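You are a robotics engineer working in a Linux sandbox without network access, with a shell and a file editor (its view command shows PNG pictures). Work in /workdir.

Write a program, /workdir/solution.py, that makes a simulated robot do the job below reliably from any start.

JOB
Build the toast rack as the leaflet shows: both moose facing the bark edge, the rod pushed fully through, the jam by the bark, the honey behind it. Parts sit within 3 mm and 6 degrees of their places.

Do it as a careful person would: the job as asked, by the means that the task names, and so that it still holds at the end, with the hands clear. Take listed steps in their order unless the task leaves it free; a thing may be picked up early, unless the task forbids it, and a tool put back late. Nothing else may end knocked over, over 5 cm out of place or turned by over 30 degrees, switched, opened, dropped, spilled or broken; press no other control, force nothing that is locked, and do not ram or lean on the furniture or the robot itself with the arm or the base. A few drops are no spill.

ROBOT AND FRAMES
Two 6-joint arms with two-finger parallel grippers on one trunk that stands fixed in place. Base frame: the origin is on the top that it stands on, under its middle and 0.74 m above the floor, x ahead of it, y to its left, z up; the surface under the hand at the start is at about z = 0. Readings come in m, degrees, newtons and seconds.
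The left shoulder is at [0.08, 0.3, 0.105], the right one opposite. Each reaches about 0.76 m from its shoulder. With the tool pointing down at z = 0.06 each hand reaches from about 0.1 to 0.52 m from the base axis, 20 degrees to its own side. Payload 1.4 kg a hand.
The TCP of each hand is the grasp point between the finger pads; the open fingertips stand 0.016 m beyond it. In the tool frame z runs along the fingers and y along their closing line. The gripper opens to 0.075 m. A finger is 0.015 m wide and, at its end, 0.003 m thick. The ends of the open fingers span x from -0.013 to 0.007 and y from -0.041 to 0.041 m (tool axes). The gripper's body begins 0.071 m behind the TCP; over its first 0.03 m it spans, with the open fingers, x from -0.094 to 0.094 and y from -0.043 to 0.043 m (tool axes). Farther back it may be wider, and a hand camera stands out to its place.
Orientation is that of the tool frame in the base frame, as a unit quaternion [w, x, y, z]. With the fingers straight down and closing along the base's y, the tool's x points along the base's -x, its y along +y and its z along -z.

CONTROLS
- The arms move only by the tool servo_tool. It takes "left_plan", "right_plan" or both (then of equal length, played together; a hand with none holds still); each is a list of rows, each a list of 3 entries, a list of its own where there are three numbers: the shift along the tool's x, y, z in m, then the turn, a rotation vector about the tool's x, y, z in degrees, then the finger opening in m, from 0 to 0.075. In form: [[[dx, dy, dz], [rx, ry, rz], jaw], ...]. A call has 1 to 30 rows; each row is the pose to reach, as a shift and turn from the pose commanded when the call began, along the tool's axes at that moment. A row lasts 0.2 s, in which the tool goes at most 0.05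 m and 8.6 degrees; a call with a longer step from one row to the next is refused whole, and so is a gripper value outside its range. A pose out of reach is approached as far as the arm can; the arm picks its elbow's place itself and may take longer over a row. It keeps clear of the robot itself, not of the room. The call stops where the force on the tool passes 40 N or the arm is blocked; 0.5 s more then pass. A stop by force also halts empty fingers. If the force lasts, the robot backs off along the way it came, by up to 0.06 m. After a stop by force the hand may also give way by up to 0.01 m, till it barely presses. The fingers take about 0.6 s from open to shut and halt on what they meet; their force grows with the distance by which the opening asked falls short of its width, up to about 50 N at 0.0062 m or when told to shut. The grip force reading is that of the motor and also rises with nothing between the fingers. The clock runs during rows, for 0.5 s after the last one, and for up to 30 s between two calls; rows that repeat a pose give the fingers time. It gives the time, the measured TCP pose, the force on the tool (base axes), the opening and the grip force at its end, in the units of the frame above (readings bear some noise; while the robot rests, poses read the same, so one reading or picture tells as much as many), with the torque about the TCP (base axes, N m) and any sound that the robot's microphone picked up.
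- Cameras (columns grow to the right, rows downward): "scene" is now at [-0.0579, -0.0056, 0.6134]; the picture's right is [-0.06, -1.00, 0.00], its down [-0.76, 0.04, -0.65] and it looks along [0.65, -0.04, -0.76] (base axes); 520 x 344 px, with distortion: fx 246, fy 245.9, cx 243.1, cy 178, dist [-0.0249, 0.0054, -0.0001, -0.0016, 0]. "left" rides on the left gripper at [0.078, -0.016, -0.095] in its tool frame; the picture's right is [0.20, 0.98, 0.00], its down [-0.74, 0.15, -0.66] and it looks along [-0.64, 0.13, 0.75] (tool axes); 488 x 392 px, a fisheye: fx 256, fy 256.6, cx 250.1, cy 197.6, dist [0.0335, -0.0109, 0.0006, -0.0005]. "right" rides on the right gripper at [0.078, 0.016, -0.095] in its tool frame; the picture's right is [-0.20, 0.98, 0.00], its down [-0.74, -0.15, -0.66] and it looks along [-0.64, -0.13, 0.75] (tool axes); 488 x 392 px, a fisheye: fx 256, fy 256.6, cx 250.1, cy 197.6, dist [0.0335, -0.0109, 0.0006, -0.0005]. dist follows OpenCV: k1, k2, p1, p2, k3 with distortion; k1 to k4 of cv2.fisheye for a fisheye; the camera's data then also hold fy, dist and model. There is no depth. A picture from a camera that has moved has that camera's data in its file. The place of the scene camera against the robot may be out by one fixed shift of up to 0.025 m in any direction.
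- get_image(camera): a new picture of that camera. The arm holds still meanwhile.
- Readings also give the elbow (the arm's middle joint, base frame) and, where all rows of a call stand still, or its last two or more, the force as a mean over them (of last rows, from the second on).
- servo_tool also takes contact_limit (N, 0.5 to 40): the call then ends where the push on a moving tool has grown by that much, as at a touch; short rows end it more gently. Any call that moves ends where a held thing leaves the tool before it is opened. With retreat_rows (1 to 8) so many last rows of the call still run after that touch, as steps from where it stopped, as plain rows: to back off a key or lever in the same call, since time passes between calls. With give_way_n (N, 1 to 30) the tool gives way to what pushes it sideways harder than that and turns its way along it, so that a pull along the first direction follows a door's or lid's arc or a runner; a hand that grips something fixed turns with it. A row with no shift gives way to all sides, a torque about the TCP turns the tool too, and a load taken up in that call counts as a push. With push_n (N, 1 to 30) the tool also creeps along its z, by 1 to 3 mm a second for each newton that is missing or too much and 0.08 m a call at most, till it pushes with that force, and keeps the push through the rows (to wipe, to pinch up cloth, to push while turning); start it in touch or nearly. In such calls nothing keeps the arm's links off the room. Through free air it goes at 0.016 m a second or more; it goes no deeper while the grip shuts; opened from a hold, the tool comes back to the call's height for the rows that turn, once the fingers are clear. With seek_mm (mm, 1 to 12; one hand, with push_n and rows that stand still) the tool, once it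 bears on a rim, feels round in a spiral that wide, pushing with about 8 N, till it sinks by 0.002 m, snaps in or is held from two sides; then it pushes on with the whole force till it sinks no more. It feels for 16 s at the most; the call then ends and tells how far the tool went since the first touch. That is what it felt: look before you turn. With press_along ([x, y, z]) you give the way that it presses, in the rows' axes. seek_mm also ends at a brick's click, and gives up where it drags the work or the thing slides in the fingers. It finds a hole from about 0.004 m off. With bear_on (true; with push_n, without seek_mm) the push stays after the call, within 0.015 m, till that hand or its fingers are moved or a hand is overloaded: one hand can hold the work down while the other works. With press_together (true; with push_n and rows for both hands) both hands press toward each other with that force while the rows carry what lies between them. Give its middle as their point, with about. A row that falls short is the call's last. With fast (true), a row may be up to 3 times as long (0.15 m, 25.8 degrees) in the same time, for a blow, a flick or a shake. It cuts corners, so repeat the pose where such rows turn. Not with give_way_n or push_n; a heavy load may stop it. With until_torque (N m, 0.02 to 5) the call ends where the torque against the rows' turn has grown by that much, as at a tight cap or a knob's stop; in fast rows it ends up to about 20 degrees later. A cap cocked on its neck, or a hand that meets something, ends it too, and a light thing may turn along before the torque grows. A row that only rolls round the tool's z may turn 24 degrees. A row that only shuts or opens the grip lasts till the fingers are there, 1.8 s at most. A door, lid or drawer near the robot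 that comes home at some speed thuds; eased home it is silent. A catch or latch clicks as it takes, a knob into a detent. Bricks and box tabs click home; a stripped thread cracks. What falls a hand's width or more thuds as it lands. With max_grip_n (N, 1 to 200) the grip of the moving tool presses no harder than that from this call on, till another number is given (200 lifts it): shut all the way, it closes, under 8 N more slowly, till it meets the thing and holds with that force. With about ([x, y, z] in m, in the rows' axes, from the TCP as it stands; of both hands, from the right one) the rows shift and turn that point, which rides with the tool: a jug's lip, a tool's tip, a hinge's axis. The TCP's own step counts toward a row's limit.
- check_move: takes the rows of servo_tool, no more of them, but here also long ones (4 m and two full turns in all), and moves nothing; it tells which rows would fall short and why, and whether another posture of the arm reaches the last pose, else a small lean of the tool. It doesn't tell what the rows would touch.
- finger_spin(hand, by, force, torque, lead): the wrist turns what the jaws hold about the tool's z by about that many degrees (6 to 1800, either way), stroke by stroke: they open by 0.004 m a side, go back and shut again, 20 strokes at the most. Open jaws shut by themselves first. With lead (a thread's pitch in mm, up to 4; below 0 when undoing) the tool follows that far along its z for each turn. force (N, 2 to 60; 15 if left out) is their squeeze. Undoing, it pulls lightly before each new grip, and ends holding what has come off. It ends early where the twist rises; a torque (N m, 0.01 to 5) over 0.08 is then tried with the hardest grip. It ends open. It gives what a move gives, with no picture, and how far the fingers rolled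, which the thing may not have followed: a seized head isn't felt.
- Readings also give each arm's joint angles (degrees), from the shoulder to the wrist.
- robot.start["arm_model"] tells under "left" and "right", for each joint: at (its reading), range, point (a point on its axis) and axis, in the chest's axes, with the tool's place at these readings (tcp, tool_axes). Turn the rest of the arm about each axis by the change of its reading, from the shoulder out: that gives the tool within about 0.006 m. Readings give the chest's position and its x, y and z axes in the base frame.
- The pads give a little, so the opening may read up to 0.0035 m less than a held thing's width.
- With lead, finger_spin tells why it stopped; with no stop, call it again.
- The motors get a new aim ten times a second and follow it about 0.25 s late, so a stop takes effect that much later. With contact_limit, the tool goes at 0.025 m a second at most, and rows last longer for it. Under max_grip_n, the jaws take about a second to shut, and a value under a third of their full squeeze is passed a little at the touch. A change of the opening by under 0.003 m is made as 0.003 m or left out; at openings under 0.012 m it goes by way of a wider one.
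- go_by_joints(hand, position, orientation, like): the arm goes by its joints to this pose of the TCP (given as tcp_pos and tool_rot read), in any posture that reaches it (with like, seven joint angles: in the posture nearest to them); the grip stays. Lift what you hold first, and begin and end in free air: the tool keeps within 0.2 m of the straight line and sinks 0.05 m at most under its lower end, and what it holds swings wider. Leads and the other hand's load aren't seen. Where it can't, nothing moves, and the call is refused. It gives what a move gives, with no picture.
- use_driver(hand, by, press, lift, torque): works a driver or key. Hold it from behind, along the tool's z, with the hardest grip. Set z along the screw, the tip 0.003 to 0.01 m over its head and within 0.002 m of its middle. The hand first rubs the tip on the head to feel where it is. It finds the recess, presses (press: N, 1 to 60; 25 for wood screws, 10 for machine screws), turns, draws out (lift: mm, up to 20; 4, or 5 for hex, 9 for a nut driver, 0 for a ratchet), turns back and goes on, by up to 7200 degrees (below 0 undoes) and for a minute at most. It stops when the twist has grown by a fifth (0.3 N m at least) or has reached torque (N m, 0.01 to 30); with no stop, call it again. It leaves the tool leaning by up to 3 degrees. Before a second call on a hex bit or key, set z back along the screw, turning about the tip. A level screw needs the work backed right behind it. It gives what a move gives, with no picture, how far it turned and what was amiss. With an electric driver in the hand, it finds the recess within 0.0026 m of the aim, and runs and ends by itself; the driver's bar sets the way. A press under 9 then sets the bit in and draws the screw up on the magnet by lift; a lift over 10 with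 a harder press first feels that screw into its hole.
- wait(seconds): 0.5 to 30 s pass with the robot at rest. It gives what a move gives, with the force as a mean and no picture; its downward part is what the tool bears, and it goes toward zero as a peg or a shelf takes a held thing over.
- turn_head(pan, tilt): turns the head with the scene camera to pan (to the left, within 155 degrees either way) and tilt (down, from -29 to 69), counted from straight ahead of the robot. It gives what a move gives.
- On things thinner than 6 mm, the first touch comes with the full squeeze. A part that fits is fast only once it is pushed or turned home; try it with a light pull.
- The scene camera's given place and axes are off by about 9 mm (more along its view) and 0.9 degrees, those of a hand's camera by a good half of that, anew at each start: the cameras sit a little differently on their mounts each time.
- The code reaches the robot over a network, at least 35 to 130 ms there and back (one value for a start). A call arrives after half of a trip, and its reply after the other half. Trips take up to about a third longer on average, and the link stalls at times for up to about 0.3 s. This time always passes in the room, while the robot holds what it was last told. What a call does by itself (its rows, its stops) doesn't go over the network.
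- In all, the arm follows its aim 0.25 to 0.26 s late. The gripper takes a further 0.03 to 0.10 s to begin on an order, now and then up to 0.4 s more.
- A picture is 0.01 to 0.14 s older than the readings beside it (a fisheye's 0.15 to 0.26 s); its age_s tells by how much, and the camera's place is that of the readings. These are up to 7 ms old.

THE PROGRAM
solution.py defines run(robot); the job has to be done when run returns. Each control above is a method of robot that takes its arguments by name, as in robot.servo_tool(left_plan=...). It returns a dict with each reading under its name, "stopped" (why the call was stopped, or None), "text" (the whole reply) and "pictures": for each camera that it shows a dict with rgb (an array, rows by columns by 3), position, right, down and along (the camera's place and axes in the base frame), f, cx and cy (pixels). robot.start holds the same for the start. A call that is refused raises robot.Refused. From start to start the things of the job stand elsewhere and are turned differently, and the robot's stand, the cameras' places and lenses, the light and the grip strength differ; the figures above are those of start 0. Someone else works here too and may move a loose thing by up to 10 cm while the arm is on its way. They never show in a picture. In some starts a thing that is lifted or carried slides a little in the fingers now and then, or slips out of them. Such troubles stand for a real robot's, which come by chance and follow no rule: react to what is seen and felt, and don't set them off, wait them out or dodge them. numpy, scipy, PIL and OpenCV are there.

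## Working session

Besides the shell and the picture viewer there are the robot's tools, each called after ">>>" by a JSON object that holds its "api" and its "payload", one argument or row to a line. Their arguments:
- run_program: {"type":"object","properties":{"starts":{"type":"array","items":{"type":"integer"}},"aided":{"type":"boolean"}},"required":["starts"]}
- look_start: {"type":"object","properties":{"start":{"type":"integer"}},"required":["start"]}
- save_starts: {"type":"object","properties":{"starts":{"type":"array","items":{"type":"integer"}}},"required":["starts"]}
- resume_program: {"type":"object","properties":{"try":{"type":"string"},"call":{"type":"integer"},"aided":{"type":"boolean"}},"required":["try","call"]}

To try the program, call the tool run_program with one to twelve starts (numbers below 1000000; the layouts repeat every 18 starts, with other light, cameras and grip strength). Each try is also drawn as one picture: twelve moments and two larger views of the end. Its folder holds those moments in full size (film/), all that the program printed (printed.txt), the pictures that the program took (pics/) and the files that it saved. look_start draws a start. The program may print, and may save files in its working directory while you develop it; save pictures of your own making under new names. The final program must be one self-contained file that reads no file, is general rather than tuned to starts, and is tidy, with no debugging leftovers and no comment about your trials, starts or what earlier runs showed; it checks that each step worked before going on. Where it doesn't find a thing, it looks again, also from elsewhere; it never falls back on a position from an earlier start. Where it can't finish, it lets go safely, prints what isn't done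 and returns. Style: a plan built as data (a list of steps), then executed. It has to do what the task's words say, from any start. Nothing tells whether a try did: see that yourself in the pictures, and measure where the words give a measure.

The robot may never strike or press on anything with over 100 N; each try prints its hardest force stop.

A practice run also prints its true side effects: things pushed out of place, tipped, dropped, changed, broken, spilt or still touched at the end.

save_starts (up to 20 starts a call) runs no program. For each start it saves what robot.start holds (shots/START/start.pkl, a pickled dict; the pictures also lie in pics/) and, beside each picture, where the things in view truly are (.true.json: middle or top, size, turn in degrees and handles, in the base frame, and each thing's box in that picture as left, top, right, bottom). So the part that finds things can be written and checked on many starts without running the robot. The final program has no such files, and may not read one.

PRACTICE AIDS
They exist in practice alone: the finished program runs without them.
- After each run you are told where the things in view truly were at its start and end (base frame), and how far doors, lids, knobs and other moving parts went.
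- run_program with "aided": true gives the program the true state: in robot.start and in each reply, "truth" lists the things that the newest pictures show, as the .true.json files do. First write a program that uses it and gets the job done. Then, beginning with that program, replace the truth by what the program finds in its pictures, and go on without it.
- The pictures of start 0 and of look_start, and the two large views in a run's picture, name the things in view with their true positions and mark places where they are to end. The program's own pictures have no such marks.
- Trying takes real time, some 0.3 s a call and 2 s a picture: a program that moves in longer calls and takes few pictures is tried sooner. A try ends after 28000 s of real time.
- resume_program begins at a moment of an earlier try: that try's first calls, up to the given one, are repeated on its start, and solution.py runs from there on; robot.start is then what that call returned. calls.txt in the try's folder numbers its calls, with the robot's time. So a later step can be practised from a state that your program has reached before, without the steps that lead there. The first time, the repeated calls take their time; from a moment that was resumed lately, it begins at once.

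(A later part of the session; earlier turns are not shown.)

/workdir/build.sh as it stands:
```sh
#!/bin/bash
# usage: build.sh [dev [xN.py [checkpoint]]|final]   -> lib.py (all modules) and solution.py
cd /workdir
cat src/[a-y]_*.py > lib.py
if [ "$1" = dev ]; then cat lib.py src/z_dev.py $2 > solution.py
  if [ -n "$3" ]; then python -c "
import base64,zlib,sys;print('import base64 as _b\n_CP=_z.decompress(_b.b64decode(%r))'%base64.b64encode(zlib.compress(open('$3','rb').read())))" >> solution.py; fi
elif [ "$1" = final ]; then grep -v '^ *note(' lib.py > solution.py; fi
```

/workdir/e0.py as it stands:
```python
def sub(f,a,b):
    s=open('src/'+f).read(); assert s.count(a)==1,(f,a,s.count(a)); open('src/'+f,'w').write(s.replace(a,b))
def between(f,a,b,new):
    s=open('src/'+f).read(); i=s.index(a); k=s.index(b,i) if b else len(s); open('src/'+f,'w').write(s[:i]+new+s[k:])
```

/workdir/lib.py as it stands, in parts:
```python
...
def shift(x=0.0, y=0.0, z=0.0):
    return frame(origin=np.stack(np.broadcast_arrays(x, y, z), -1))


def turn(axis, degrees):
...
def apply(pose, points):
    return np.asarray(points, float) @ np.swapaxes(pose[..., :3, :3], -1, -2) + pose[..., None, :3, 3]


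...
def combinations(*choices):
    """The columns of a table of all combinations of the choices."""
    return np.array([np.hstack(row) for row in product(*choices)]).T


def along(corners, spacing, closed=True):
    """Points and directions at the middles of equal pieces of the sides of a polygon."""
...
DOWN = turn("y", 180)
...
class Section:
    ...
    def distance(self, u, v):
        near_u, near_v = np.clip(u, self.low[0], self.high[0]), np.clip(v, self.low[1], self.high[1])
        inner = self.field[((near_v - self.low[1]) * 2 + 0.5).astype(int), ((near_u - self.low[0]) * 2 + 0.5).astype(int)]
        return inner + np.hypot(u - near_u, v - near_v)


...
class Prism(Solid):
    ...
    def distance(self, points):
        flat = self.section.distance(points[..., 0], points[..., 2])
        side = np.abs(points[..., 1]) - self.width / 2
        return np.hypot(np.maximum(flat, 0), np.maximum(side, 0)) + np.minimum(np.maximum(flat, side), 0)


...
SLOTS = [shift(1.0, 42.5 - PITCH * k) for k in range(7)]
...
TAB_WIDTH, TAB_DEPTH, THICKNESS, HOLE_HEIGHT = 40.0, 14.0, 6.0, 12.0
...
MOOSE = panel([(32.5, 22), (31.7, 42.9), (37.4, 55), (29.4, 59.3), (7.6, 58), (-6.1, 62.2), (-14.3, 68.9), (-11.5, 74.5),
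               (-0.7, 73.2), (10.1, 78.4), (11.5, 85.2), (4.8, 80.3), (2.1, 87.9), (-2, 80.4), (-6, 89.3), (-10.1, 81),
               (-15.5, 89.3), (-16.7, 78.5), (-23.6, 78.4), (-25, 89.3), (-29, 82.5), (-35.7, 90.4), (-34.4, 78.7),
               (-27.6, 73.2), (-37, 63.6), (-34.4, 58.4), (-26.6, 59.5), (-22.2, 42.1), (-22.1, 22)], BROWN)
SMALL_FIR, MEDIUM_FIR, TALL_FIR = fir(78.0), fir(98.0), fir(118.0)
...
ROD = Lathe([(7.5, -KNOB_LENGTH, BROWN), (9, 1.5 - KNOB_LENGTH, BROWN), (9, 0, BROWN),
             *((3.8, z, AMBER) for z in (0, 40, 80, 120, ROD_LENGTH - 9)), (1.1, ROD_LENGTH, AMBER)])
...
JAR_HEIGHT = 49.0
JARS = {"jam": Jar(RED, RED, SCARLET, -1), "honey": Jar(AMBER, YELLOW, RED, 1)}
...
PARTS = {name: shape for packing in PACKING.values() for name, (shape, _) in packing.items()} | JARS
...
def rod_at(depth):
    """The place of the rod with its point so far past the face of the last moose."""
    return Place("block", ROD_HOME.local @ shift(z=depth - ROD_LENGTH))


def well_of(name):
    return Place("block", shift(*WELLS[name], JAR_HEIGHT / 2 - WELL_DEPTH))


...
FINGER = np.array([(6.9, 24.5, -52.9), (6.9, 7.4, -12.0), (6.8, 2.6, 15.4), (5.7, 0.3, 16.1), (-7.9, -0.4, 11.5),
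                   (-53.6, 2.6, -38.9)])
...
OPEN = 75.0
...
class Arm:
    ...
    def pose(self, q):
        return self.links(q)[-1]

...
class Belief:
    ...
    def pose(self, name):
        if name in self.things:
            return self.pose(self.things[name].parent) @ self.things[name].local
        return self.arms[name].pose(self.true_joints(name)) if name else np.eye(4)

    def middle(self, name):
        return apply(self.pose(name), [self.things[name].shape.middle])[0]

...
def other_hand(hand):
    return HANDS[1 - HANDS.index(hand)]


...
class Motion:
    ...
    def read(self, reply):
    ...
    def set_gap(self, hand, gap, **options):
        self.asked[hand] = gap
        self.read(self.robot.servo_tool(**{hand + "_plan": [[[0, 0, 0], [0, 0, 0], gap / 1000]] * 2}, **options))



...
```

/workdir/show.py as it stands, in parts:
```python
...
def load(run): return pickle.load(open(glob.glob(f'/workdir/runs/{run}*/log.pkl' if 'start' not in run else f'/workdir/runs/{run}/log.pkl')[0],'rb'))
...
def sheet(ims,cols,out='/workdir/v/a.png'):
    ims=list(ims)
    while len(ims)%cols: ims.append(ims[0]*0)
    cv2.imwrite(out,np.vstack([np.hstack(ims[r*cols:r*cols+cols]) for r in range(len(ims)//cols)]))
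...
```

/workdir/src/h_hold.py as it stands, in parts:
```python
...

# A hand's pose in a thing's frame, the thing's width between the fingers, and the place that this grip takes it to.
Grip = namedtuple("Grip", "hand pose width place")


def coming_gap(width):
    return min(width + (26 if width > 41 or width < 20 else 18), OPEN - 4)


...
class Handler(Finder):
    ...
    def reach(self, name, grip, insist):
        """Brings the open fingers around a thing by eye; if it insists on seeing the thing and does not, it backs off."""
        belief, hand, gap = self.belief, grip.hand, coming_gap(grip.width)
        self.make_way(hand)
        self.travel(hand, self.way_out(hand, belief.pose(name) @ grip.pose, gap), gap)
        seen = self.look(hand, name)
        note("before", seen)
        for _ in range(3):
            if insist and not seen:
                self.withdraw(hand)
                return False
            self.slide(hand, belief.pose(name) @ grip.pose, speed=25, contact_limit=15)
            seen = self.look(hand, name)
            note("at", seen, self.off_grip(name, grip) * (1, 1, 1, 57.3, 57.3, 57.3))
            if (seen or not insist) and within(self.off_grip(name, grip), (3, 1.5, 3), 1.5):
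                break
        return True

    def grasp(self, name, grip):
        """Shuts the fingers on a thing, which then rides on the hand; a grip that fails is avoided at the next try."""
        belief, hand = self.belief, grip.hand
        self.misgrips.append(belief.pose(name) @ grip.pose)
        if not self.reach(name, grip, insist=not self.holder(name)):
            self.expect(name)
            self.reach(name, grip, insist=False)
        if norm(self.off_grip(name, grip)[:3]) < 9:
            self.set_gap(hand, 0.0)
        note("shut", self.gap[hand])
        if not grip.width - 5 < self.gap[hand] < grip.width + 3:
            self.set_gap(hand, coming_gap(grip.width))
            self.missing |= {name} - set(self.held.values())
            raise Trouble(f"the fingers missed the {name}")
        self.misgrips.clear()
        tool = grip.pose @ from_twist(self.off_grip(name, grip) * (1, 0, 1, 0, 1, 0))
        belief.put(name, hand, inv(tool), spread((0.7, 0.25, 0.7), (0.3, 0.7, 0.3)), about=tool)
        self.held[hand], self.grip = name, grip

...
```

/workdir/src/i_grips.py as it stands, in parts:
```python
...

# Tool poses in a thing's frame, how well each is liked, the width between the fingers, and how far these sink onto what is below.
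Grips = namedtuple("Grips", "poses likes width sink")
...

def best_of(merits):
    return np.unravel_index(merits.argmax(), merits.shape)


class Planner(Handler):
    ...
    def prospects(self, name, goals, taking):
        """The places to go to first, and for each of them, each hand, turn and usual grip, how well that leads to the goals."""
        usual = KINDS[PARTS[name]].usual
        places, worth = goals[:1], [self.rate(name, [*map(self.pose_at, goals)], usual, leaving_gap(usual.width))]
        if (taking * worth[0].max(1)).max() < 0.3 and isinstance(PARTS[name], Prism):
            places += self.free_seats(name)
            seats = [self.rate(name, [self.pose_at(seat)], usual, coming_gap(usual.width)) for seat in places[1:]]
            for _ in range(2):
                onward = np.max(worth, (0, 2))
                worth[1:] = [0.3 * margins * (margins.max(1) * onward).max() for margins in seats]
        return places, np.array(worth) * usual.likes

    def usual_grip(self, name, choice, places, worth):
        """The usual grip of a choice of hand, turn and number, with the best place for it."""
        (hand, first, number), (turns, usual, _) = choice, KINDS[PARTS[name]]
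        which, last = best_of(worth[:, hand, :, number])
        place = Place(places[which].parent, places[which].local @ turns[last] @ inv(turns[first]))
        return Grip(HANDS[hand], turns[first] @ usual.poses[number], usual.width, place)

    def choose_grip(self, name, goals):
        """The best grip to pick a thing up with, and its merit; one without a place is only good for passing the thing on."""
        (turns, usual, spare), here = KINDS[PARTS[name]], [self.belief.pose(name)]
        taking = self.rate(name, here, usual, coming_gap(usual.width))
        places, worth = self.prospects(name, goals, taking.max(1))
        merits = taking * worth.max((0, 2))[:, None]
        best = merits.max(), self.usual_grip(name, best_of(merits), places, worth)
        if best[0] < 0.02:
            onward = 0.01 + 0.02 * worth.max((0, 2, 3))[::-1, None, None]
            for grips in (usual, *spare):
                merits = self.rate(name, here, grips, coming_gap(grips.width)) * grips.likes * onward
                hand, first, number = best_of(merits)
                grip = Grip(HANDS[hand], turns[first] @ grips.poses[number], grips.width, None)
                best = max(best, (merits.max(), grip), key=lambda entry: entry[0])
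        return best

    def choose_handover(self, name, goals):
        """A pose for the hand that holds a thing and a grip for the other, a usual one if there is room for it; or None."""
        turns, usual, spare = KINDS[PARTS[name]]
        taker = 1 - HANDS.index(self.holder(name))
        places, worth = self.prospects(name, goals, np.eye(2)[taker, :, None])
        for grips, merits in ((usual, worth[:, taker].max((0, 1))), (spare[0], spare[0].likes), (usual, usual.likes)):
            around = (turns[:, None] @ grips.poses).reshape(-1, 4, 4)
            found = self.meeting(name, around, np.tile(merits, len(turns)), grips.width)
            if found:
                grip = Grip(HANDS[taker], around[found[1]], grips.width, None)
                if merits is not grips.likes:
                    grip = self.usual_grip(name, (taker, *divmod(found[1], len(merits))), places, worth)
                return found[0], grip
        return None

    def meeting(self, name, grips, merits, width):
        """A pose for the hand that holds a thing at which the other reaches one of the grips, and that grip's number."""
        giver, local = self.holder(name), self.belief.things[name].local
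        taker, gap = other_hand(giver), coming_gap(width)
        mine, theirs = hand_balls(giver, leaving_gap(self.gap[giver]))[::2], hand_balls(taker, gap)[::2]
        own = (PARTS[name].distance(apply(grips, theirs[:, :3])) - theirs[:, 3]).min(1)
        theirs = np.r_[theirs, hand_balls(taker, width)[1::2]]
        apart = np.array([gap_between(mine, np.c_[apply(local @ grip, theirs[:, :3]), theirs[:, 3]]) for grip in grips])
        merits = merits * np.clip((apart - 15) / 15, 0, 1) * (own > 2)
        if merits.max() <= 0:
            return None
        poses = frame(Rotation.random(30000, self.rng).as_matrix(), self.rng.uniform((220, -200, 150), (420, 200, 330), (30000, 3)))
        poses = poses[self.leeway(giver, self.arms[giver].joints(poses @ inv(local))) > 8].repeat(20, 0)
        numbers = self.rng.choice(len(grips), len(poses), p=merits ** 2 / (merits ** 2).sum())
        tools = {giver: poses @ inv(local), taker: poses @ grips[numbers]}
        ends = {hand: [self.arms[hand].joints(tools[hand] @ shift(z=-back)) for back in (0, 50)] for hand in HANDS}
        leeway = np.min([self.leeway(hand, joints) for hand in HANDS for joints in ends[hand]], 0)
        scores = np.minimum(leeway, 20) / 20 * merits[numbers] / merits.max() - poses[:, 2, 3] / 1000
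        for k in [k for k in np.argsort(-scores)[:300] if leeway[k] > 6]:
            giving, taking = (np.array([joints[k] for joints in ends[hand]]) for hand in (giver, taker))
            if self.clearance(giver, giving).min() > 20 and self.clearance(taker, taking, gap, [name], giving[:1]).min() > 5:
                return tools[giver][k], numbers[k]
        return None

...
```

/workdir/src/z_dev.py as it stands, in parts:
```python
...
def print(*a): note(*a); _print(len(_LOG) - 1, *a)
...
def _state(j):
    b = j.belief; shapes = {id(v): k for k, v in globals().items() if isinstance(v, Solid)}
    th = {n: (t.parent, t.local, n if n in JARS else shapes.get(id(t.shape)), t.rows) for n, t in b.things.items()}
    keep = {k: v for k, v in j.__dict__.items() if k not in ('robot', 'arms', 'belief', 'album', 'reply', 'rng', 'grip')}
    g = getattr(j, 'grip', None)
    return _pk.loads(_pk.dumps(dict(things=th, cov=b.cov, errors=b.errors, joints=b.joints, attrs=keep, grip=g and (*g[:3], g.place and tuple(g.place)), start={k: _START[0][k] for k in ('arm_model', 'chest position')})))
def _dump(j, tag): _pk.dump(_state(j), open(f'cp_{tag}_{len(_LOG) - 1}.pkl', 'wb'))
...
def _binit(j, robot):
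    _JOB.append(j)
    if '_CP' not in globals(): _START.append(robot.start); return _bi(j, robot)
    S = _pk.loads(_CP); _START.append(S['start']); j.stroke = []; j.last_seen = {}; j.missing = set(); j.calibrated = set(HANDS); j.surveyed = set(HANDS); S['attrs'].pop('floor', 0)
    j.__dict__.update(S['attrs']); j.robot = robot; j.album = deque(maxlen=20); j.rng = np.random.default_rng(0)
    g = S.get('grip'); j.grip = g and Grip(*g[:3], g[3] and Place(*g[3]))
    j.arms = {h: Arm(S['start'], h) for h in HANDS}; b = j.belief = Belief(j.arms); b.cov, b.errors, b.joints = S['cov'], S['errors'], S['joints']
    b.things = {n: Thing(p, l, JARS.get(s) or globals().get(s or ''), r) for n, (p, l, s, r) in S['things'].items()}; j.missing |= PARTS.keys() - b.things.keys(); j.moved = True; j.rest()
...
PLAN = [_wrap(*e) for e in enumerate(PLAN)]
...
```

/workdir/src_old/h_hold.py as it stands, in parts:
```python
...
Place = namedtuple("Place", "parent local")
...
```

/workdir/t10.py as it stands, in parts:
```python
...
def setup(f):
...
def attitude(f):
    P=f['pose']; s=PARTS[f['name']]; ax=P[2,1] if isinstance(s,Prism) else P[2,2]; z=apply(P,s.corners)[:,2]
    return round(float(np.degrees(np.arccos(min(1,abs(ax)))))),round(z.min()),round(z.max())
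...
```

View /workdir/v/a.png

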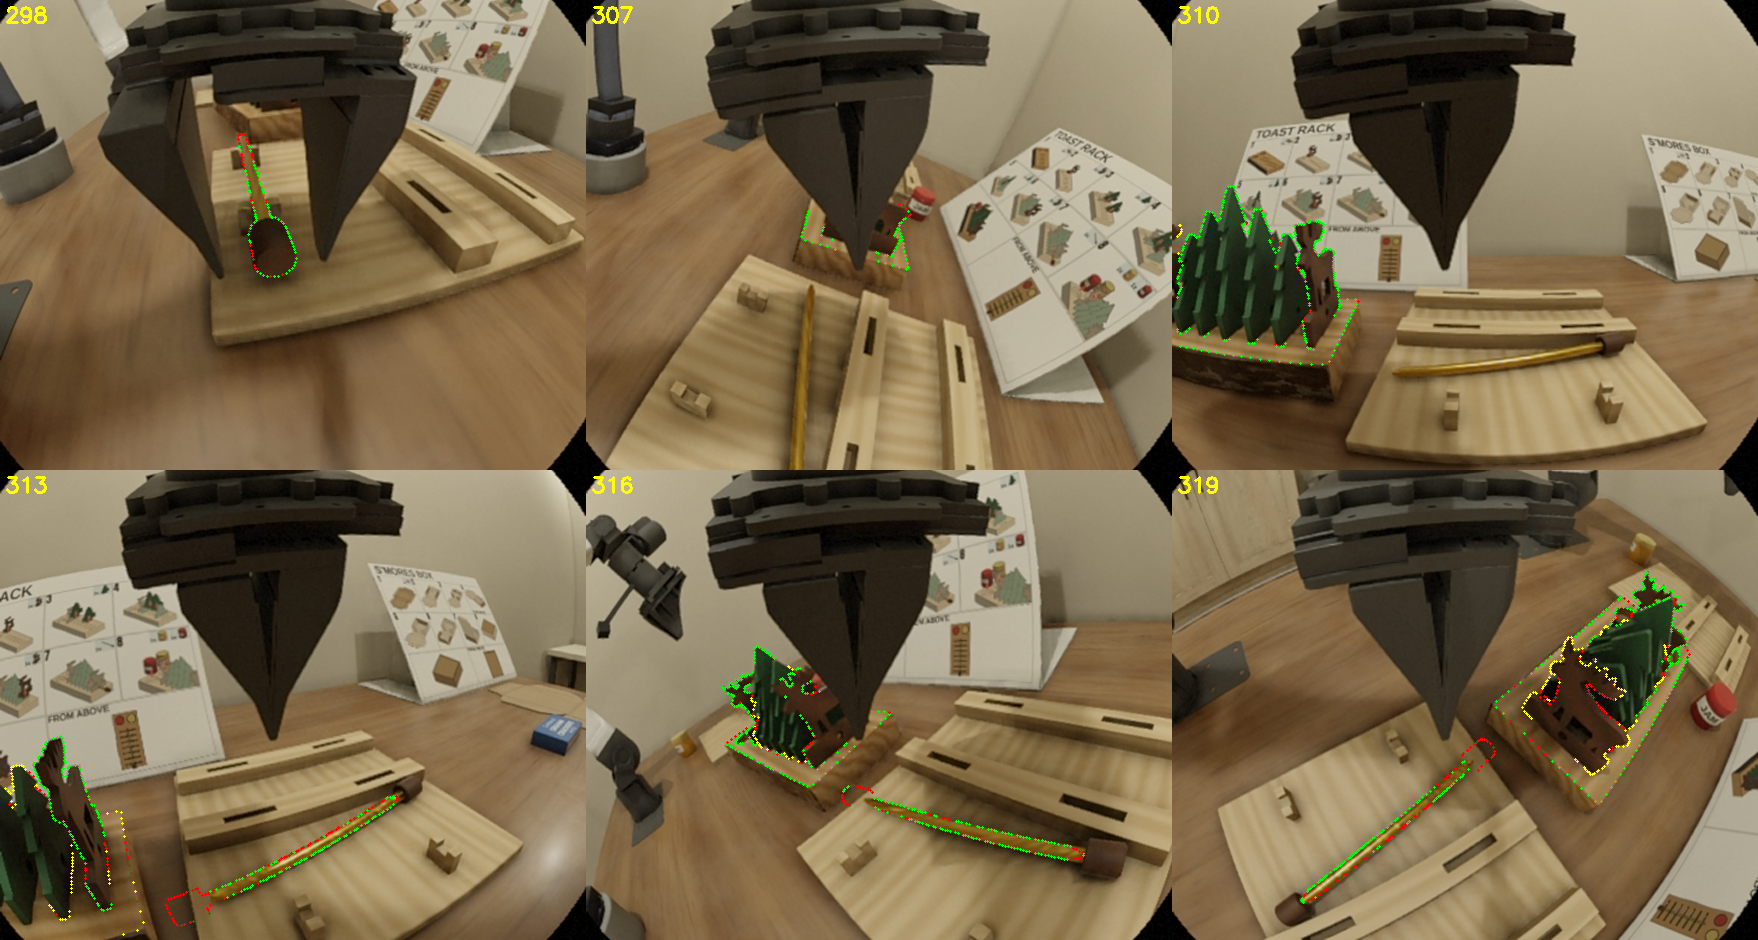

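```bash
cd /workdir; cat t8.py; cat settle.py | head -60; python - <<'E'
import pickle,collections
F=pickle.load(open('falls0.pkl','rb'))+pickle.load(open('falls1.pkl','rb'))
print(len(F),collections.Counter(f['name'].split()[-1] for f in F))
E
tail -1 t10.out; tail -1 t10b.out
```

```text
"""offline whole job with a kinematic fake and perfect sight"""
from fake import *
import lib
NOTES=[]
lib.note=lambda *a:NOTES.append(a); lib.FORCE_CORNER=0
Belief.observe=lambda s,*a,**k:1.0
Motion.picture=lambda s,h:type('P',(),dict(hand=h,joints=dict(s.joints)))()
def make(n):
    f=Fake(n); j=Builder(f); furnish(j,n); j.calibrated=set(HANDS); j.surveyed=set(HANDS); j.missing=set(); j.fence=j.belief.pose('leaflet')[:2,3]+(60,0)
    og=Handler.grasp
    W=j.W={h:0 for h in HANDS}; f.width=lambda h:W[h]/1000
    def grasp(name,grip): W[grip.hand]=grip.width-.7; og(j,name,grip)
    def release(hand): Handler.release(j,hand); W[hand]=0
    j.grasp=grasp; j.release=release
    for h in HANDS: j.rise(h)
    return j
if __name__=='__main__':
  for n in map(int,sys.argv[1:]):
    t=time.process_time(); j=make(n); NOTES.clear()
    try:
        for step in PLAN:
            if step.arguments and step.arguments[0] in JARS and step.arguments[0] not in j.belief.things: continue
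            if step.action is Builder.inspect and not JARS.keys()<=j.belief.things.keys(): continue
            step.action(j,*step.arguments)
    except Trouble as e: print('TROUBLE',step.words,e)
    print(n,f'cpu {time.process_time()-t:.0f} rows {j.robot.rows}',' '.join(f"{a[3][0]}{a[2]:.2f}"+('' if a[7]=='block' else '*' if a[7] else '!') for a in NOTES if a[0]=='take'),flush=True)
"""drop things along their real carry paths in a crude rigid-body world -> falls.pkl"""
from t8 import *
from scipy.ndimage import map_coordinates
def world(b,name,lo,hi,h=2.5):
    g=np.stack(np.meshgrid(*[np.arange(a,c,h) for a,c in zip(lo,hi)],indexing='ij'),-1).astype('f4'); d=g[...,2].copy()
    for _,s,B in b.solids(but=[name]):
        c=apply(inv(B),s.corners); a=np.maximum(((c.min(0)-12-lo)/h).astype(int),0); z=np.maximum(((c.max(0)+12-lo)/h).astype(int)+1,0); w=tuple(slice(i,k) for i,k in zip(a,z))
        if d[w].size: d[w]=np.minimum(d[w],s.distance(apply(B,g[w])))
    return np.stack([d,*np.gradient(d,h)],-1),np.array(lo),h
def settle(shape,poses,vel,W,rng):
    G,lo,h=W; pts=shape.cloud; vol=rng.uniform(shape.corners.min(0),shape.corners.max(0),(20000,3)); vol=vol[shape.distance(vol)<0]; c=vol.mean(0); vol-=c; pts=pts-c
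    I=np.eye(3)*(vol**2).sum(1).mean()-vol.T@vol/len(vol); Ii=inv(I); R=poses[:,:3,:3].copy(); x=apply(poses,[c])[:,0]; v=vel.copy(); w=rng.normal(0,.7,x.shape); dt=7e-4
    for step in range(2200):
        r=pts@np.swapaxes(R,1,2); q=np.clip((x[:,None]+r-lo)/h,0,np.array(G.shape[:3])-1.01); i=np.round(q).astype(int); g=G[i[...,0],i[...,1],i[...,2]]
        n=unit(g[...,1:]); pen=np.maximum(-(g[...,0]+((q-i)*h*g[...,1:]).sum(-1)),0); on=pen>0; cnt=np.maximum(on.sum(1),2)[:,None]
        u=v[:,None]+np.cross(w[:,None],r); un=(u*n).sum(-1); fn=np.maximum(pen*9e4-un*220,0)*on/cnt; ut=u-un[...,None]*n; s=norm(ut,axis=-1)
        f=fn[...,None]*n-unit(ut)*np.minimum(.55*fn,s*330/cnt)[...,None]
        v+=dt*(f.sum(1)-(0,0,9810)); Iw=R@I@np.swapaxes(R,1,2); w+=dt*np.linalg.solve(Iw,(np.cross(r,f).sum(1)-np.cross(w,(Iw@w[...,None])[...,0]))[...,None])[...,0]; w*=1-dt*(1 if step<1200 else 8)
        x+=dt*v; R=Rotation.from_rotvec(w*dt).as_matrix()@R
    return frame(R,x)@shift(*-c),norm(v,axis=1)
if __name__=='__main__':
    out=[]; rng=np.random.default_rng(int(sys.argv[1]))
    for n in map(int,sys.argv[2:]):
        j=make(n); b=j.belief; carries=[]
        def follow(hand,joints,**o):
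            name=j.held[hand]
            if name and sys._getframe(1).f_code.co_name=='travel': carries.append((name,j.arms[hand].pose(joints)@b.things[name].local,{k:(t.parent,t.local) for k,t in b.things.items() if t.shape},number))
            return Motion.follow(j,hand,joints,**o)
        j.follow=follow
        for number,step in enumerate(PLAN[:13]):
            if step.arguments and step.arguments[0] in JARS and step.arguments[0] not in j.belief.things: continue
            step.action(j,*step.arguments)
        for name,path,things,number in carries:
            bb=b.copy()
            for k,(p,l) in things.items(): bb.things[k].parent,bb.things[k].local=p,l
            k=rng.integers(1,len(path),4); P=path[k]; v=(path[k,:3,3]-path[k-1,:3,3])*5
            W=world(bb,name,np.r_[P[:,:2,3].min(0)-230,-12],np.r_[P[:,:2,3].max(0)+230,200]); Q,s=settle(PARTS[name],P,v,W,rng)
            out+=[dict(n=n,name=name,pose=q,things=things,step=number) for q,si in zip(Q,s) if si<25]
        print(n,len(out),flush=True)
    pickle.dump(out,open(f'falls{sys.argv[1]}.pkl','wb'))
657 Counter({'fir': 316, 'moose': 155, 'rod': 64, 'honey': 63, 'jam': 59})
Counter({'ok': 510, 'twin': 34, 'no grip picks the rod up': 20, 'the left hand found no clear way': 17, 'the right hand found no clear way': 16, 'no grip picks the first medium fir up': 12, 'no grip picks the honey up': 12, 'no grip picks the second moose up': 11, 'no grip picks the jam up': 7, 'no grip picks the tall fir up': 6, 'no grip picks the first small fir up': 5, 'no grip picks the first moose up': 3, 'the honey did not come into a fitting grip': 2, 'the jam did not come into a fitting grip': 2})
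Counter({'twin': 34, 'ok': 22, 'no grip picks the rod up': 20, 'no grip picks the first medium fir up': 12, 'no grip picks the honey up': 12, 'no grip picks the second moose up': 11, 'the left hand found no clear way': 8, 'no grip picks the tall fir up': 7, 'no grip picks the jam up': 7, 'no grip picks the first small fir up': 5, 'the right hand found no clear way': 3, 'no grip picks the first moose up': 3, 'the jam did not come into a fitting grip': 2, 'the honey did not come into a fitting grip': 1})
```

```bash
cd /workdir; python - <<'E'
from t10 import *
import re
ids=[int(l.split()[0]) for l in open('t10b.out') if l[0].isdigit() and not l.strip().endswith('ok')]
pickle.dump(ids,open('hard.pkl','wb')); print(len(ids))
E
cat > t22.py <<'E'
"""draw falls from above"""
from t10 import *
def draw(j,name,extra=(),s=1.0,W=230):
    b=j.belief; c=b.middle(name); im=np.full((W,W,3),235,np.uint8); items=[]
    for k,t in b.things.items():
        if isinstance(t.shape,Solid):
            P=apply(b.pose(k),t.shape.corners)
            for f in t.shape.faces: items.append((P[f,2].mean()+(3 if k==name else 0),P[f],(0,0,255) if k==name else (60,140,60) if k in PARTS else (150,190,215)))
    px=lambda P:np.round(np.c_[W/2-(P[:,1]-c[1])*s,W/2-(P[:,0]-c[0])*s]).astype(np.int32)
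    for z,P,col in sorted(items,key=lambda e:e[0]):
        cv2.fillPoly(im,[px(P)],tuple(int(v*(0.55+min(z,45)/100)) for v in col)); cv2.polylines(im,[px(P)],True,(0,0,0) if len(P)>4 else tuple(int(v*.5) for v in col),1)
    for P in extra: cv2.arrowedLine(im,*map(tuple,px(np.array(P)).tolist()),(255,0,0),2)
    return im
if __name__=='__main__':
    from show import sheet
    ims=[]
    for i in eval(sys.argv[1]):
        f=F[i]; j=setup(f); im=draw(j,f['name']); cv2.putText(im,f"{i} {attitude(f)}",(3,14),0,.45,(160,0,0),1); ims.append(im)
    sheet(ims,8)
E
python t22.py "pickle.load(open('hard.pkl','rb'))[::2][:56]"
```

```text
125
```

View /workdir/v/a.png

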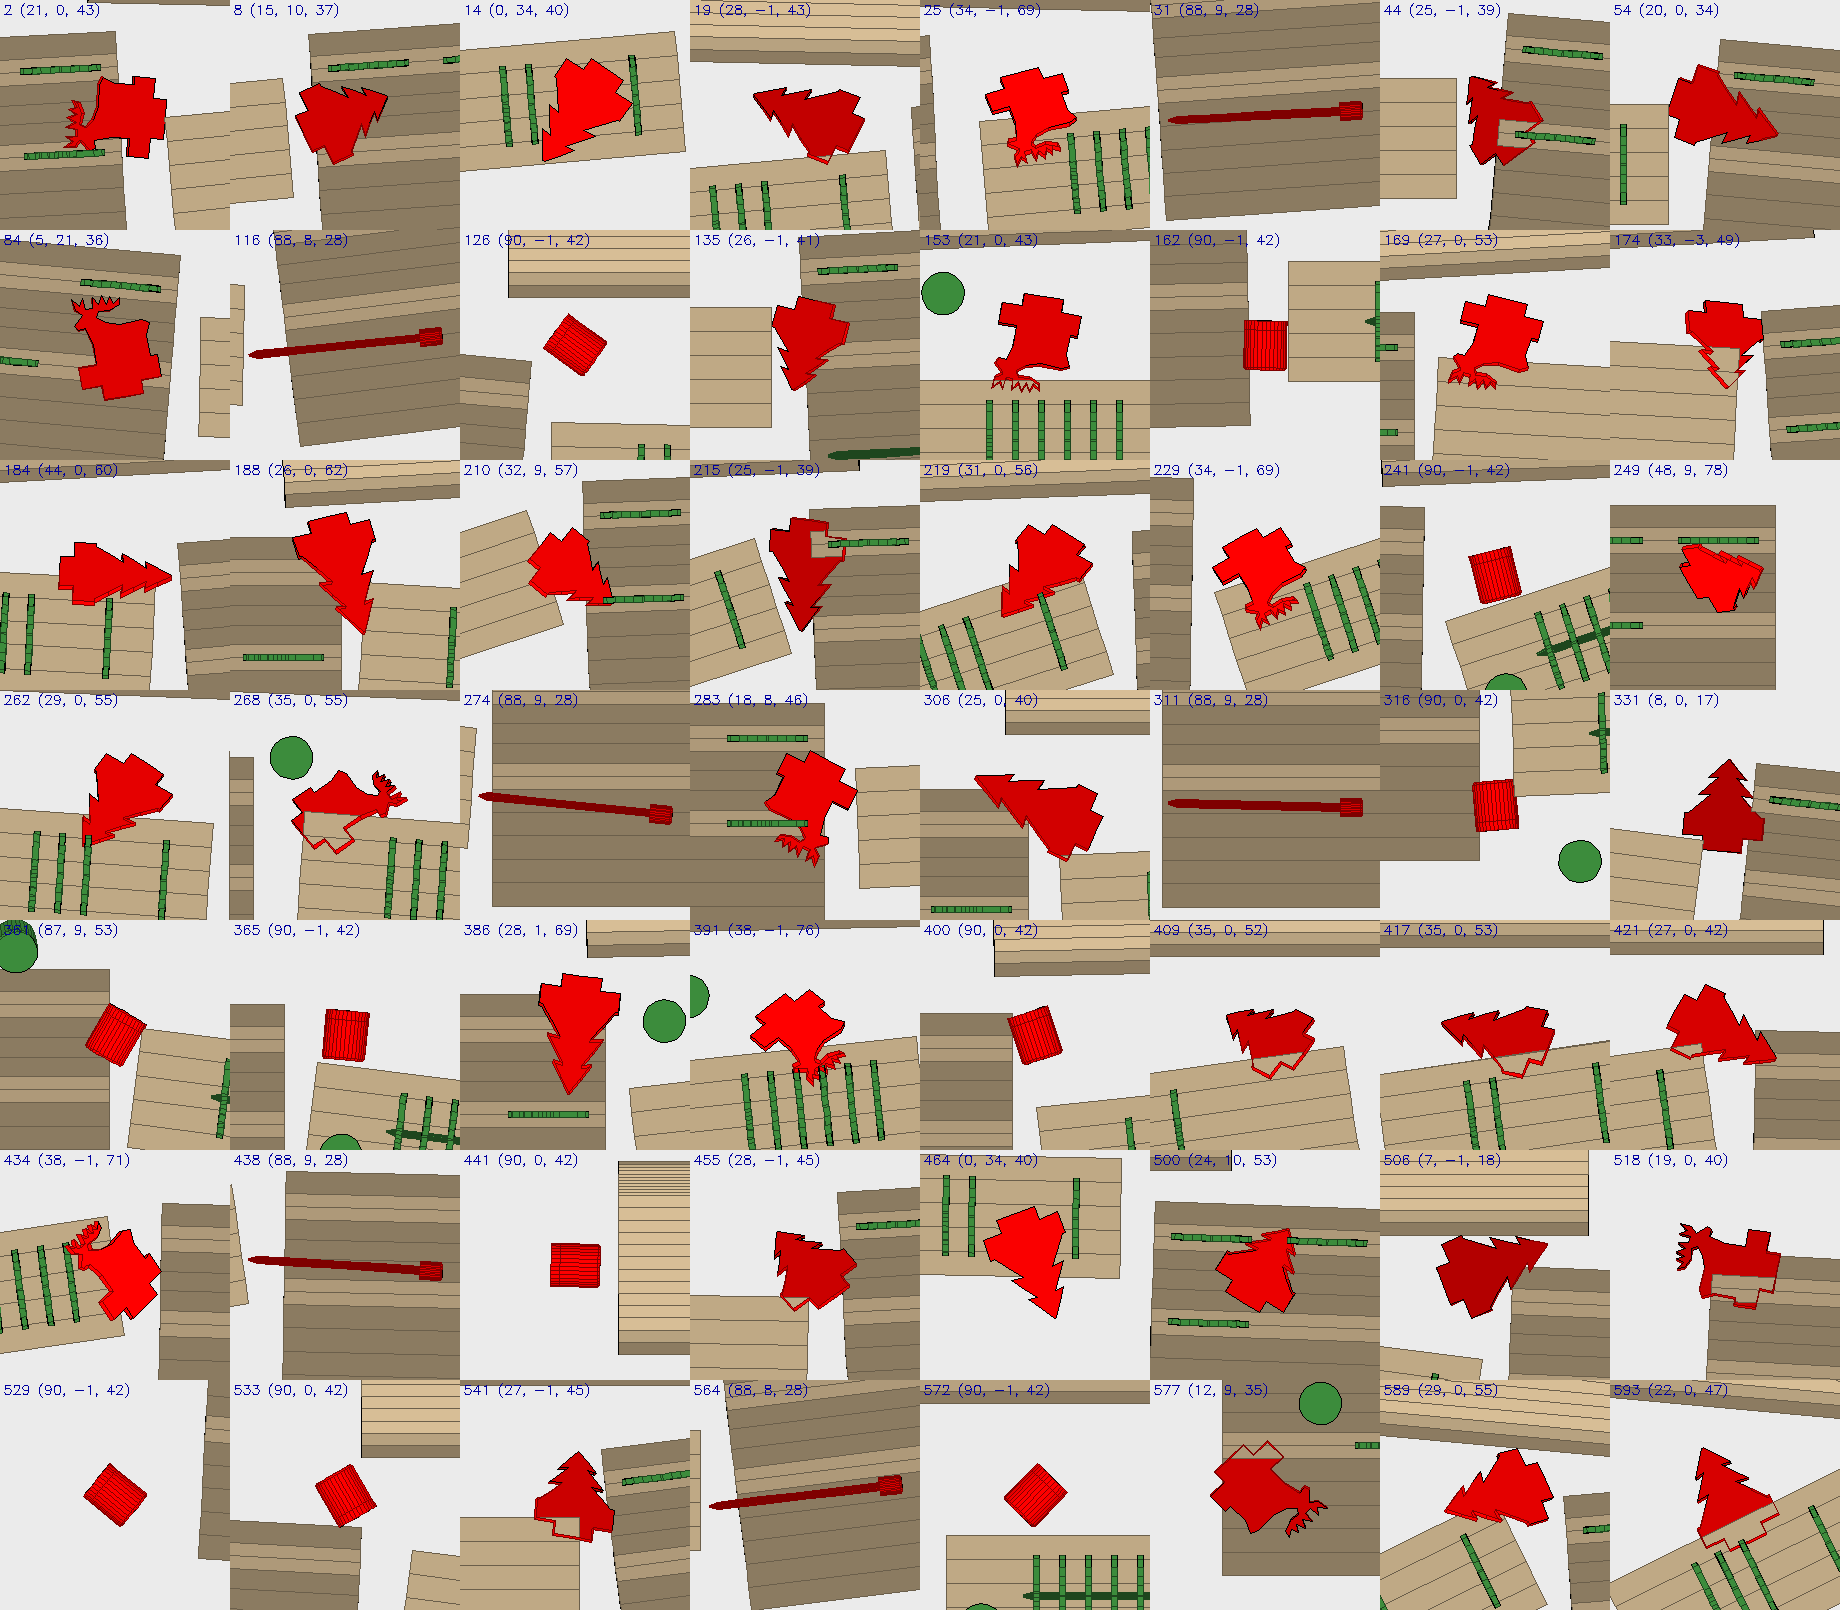

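```bash
cd /workdir; cp -r src /tmp/src_025; cat > e4.py <<'E'
from e0 import *
I='i_grips.py'; H='h_hold.py'
between(I,'# Tool poses in a thing','def best_of(','''# Tool poses in a thing's frame, how well each is liked, the thing's width between the fingers, their opening as they come,
# and how far they may sink onto what is below.
Grips = namedtuple("Grips", "poses likes width gap sink", defaults=(0.0,))

# The turns that leave a thing as it looks, the grips that set it into its place, and others that can pick it up.
Kind = namedtuple("Kind", "turns usual spare")


def edge_grips(x, z, across, width, liking):
    """Grips across two edges of a panel that lies or leans, with the fingertips just past its far face."""
    face, side, lean = combinations((90, -90), (0, 180), range(-45, 61, 10))
    tips = turn("y", lean) @ shift(1, 0, -14)
    tips = shift(z=THICKNESS / 2 + 1.5 - apply(tips, FINGER)[..., 2].max(1)) @ tips
    poses = shift(x, 0, z) @ turn("x", face) @ turn("z", across * np.sign(face) + side) @ tips
    return Grips(poses, liking * (1 - np.abs(lean - 15) / 80) * (1 - z / 150), width, min(width + 16, OPEN - 2), 5.5)


def opposed_edges(shape):
    """Lines across a panel at whose ends the pads bear squarely: middle, direction, length, and how safe the hold is."""
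    rim, lines = along(shape.polygon, 1.0)[0], []
    for angle in range(0, 180, 10):
        axes = turn("z", angle)[:2, :2]
        u, v = (rim @ axes).T
        for offset in np.arange(v.min() + 5, v.max() - 5, 2.0):
            core, pad = u[np.abs(v - offset) < 2.5], u[np.abs(v - offset) < 9]
            slant = max(pad.max() - core.max(), core.min() - pad.min())
            if slant < 2.5 and np.ptp(pad) < 62:
                lines.append((*axes @ ((pad.max() + pad.min()) / 2, offset), 90 - angle, np.ptp(pad), 0.6 - slant / 10))
    kept = []
    for line in sorted(lines, key=lambda line: -line[4]):
        if all(norm(np.subtract(line, other)[:3] / (9, 9, 15)) > 1 for other in kept):
            kept.append(line)
    return kept


def panel_kind(shape):
    top = shape.corners[:, 2].max()
    if shape is MOOSE:
        turns, sides, spots = [0], (0, 180), [(0, 49), (-18, 56), (-22, 67)]
        edges = [(5, 32.5, 90, 54.3), (31, 29.6, 0, 59.3)]
    else:
        turns, sides, spots = [0, 180], (0,), [(0, z) for z in np.arange(46, top - 7, 6)]
        edges = [(0, 24 + 0.338 * (top - 22), 90, 56.2), (0, 25 + 0.649 * (top - 22), 90, 38.4)]
    x, z, side, tilt = combinations(spots, sides, range(-20, 75, 5))
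    poses = shift(x, 0, z) @ turn("z", side) @ turn("y", -tilt) @ DOWN
    usual = Grips(poses, 1 - np.abs(tilt - 25) / 250 - (z + np.abs(x)) / 400, THICKNESS, 32.0)
    x, z, side, tilt = combinations(range(-33, 34, 11), (-6, 7, 16, *range(49 if shape is MOOSE else 29, 100, 10)), sides, range(0, 360, 20))
    poses = shift(x, 0, z) @ turn("z", side) @ turn("y", -tilt) @ DOWN @ shift(z=-8)
    inside, behind = shape.section.distance(*apply(poses, [(0, 0, 8), (0, 0, -16)]).T[::2])
    keep = (inside < -4.5) & (behind > 0)
    faces = Grips(poses[keep], 1 - z[keep] / 150, THICKNESS, 32.0)
    lines = [(*edge, 1.0) for edge in [(0, -10.5, 90, TAB_WIDTH), *edges]] + opposed_edges(shape)
    return Kind(turn("z", turns), usual, [faces, faces._replace(likes=faces.likes / 2, gap=18.0), *(edge_grips(*line) for line in lines)])


def rod_grips(spots, leans, *sizes):
    z, depth, side, lean = combinations(spots, (0, 180), leans)
    poses = shift(z=z) @ turn("y", 90 - lean) @ turn("z", side) @ shift(z=depth - 16)
    return Grips(poses, 1 - np.abs(lean - 15) / 200 - np.abs(depth - 10) / 15 - np.abs(z - 70) / 200 * (z > 0), *sizes)


def jar_grips(heights, tilts, gap, liking=1.0):
    height, tilt = combinations(heights, tilts)
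    likes = 1 - np.abs((tilt + 90) % 180 - 90) / 200 - np.abs(height) / 100
    return Grips(shift(z=height) @ turn("y", tilt) @ DOWN, likes * liking, 42.6, gap)


AROUND = turn("z", np.arange(0, 360, 10.0))
KINDS = {shape: panel_kind(shape) for shape in (MOOSE, SMALL_FIR, MEDIUM_FIR, TALL_FIR)}
KINDS[ROD] = Kind(AROUND, rod_grips([(-11, 10), (-11, 5)], range(0, 45, 5), 18.0, 44.0),
                  [rod_grips([(z, 4) for z in (45, 75, 105, 135)], range(-30, 31, 15), 7.6, gap, 4.0) for gap in (30.0, 19.0)])
END_GRIPS = Grips(turn("x", 90) @ turn("z", [0, 180]) @ shift(z=-6), np.full(2, 0.2), JAR_HEIGHT, 66.0)
KINDS |= {jar: Kind(AROUND, jar_grips((20, 12, 4), range(-60, 61, 15), 68.6),
                    [jar_grips((-18, -10), range(105, 256, 15), 68.6), jar_grips((-14, 0, 14), range(0, 360, 15), 56.0, 0.3), END_GRIPS])
          for jar in JARS.values()}


''')
sub(H,'''# A hand's pose in a thing's frame, the thing's width between the fingers, and the place that this grip takes it to.
Grip = namedtuple("Grip", "hand pose width place")


def coming_gap(width):
    return min(width + (26 if width > 41 or width < 20 else 18), OPEN - 4)
''','''# A hand's pose in a thing's frame, the thing's width, the opening of the coming fingers, and the place that the grip leads to.
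Grip = namedtuple("Grip", "hand pose width gap place", defaults=(None,))
''')
sub(H,'belief, hand, gap = self.belief, grip.hand, coming_gap(grip.width)','belief, hand, gap = self.belief, grip.hand, grip.gap')
sub(H,'self.set_gap(hand, coming_gap(grip.width))','self.set_gap(hand, grip.gap)')
s=open('src/'+I).read()
s=s.replace('coming_gap(usual.width)','usual.gap').replace('coming_gap(grips.width)','grips.gap')
s=s.replace('usual.poses[number], usual.width, place)','usual.poses[number], usual.width, usual.gap, place)').replace('grips.poses[number], grips.width, None)','grips.poses[number], grips.width, grips.gap)')
s=s.replace('around[found[1]], grips.width, None)','around[found[1]], grips.width, grips.gap)').replace('np.tile(merits, len(turns)), grips.width)','np.tile(merits, len(turns)), grips.width, grips.gap)')
s=s.replace('def meeting(self, name, grips, merits, width):','def meeting(self, name, grips, merits, width, gap):').replace('''        taker, gap = other_hand(giver), coming_gap(width)
''','''        taker = other_hand(giver)
''')
open('src/'+I,'w').write(s)
sub('z_dev.py','grip=g and (*g[:3], g.place and tuple(g.place))','grip=g and (*g[:4], g.place and tuple(g.place))')
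sub('z_dev.py',"j.grip = g and Grip(*g[:3], g[3] and Place(*g[3]))","j.misgrips = deque(maxlen=6); j.grip = g and Grip(*g[:3], g[3] if len(g) > 4 else 32.0, g[-1] and Place(*g[-1]))")
E
python e4.py; grep -n coming_gap src/*; ./build.sh; cat > t23.py <<'E'
from t10 import *
print({k:len(KINDS[s].spare) for k,s in dict(m=MOOSE,s=SMALL_FIR,me=MEDIUM_FIR,t=TALL_FIR).items()})
ids=pickle.load(open('hard.pkl','rb')); bad=[]; t=time.process_time()
for i in ids[int(sys.argv[1])::2]:
    f=F[i]; j=setup(f); step=PLAN[f['step']]; name=f['name']
    goals=[well_of(name)] if name in JARS else [rod_at(-15),rod_at(115)] if name=='rod' else [Place('block',SLOTS[step.arguments[0]])]
    m,g=j.choose_grip(name,goals)
    if m<=0: bad.append(i)
print(len(bad),bad,collections.Counter(F[i]['name'].split()[-1] for i in bad),(time.process_time()-t)/len(ids)*2)
E
timeout 560 python t23.py 0 & timeout 560 python t23.py 1; wait
```

```text
{'m': 16, 's': 14, 'me': 17, 't': 20}
14 [44, 54, 215, 241, 331, 391, 409, 434, 438, 441, 500, 564, 602, 607] Counter({'fir': 6, 'moose': 3, 'rod': 3, 'honey': 1, 'jam': 1}) 0.55517684704
{'m': 16, 's': 14, 'me': 17, 't': 20}
19 [15, 72, 133, 167, 185, 195, 213, 256, 264, 272, 392, 422, 461, 488, 505, 565, 601, 633, 639] Counter({'fir': 11, 'rod': 4, 'moose': 3, 'jam': 1}) 0.579713472304
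```

```bash
cd /workdir; sed -i 's/offset), 90 - angle, np.ptp(pad)/offset), angle - 90, np.ptp(pad)/' src/i_grips.py; ./build.sh; python - <<'E'
from lib import *
ims=[]
for s in (MOOSE,SMALL_FIR,MEDIUM_FIR,TALL_FIR):
    im=np.full((600,440,3),255,np.uint8); px=lambda p:np.round(np.c_[220+4*p[:,0],520-4*p[:,-1]]).astype(np.int32)
    cv2.polylines(im,[px(s.polygon)],True,(0,0,0),1)
    for g in KINDS[s].spare[2:]:
        for k in (5,-7):
            e=px(apply(g.poses[k],[(-1,g.width/2,12),(-1,-g.width/2,12)])); cv2.line(im,tuple(e[0].tolist()),tuple(e[1].tolist()),(0,0,255) if k>0 else (255,0,0),1)
    ims.append(im)
cv2.imwrite('v/a.png',np.hstack(ims))
E
timeout 560 python t23.py 0 & timeout 560 python t23.py 1; wait
```

```text
{'m': 16, 's': 14, 'me': 17, 't': 20}
7 [44, 215, 241, 438, 441, 564, 607] Counter({'rod': 3, 'fir': 2, 'honey': 1, 'jam': 1}) 0.54469142144
{'m': 16, 's': 14, 'me': 17, 't': 20}
8 [72, 133, 185, 195, 218, 272, 488, 565] Counter({'rod': 4, 'fir': 3, 'jam': 1}) 0.55074258864
```

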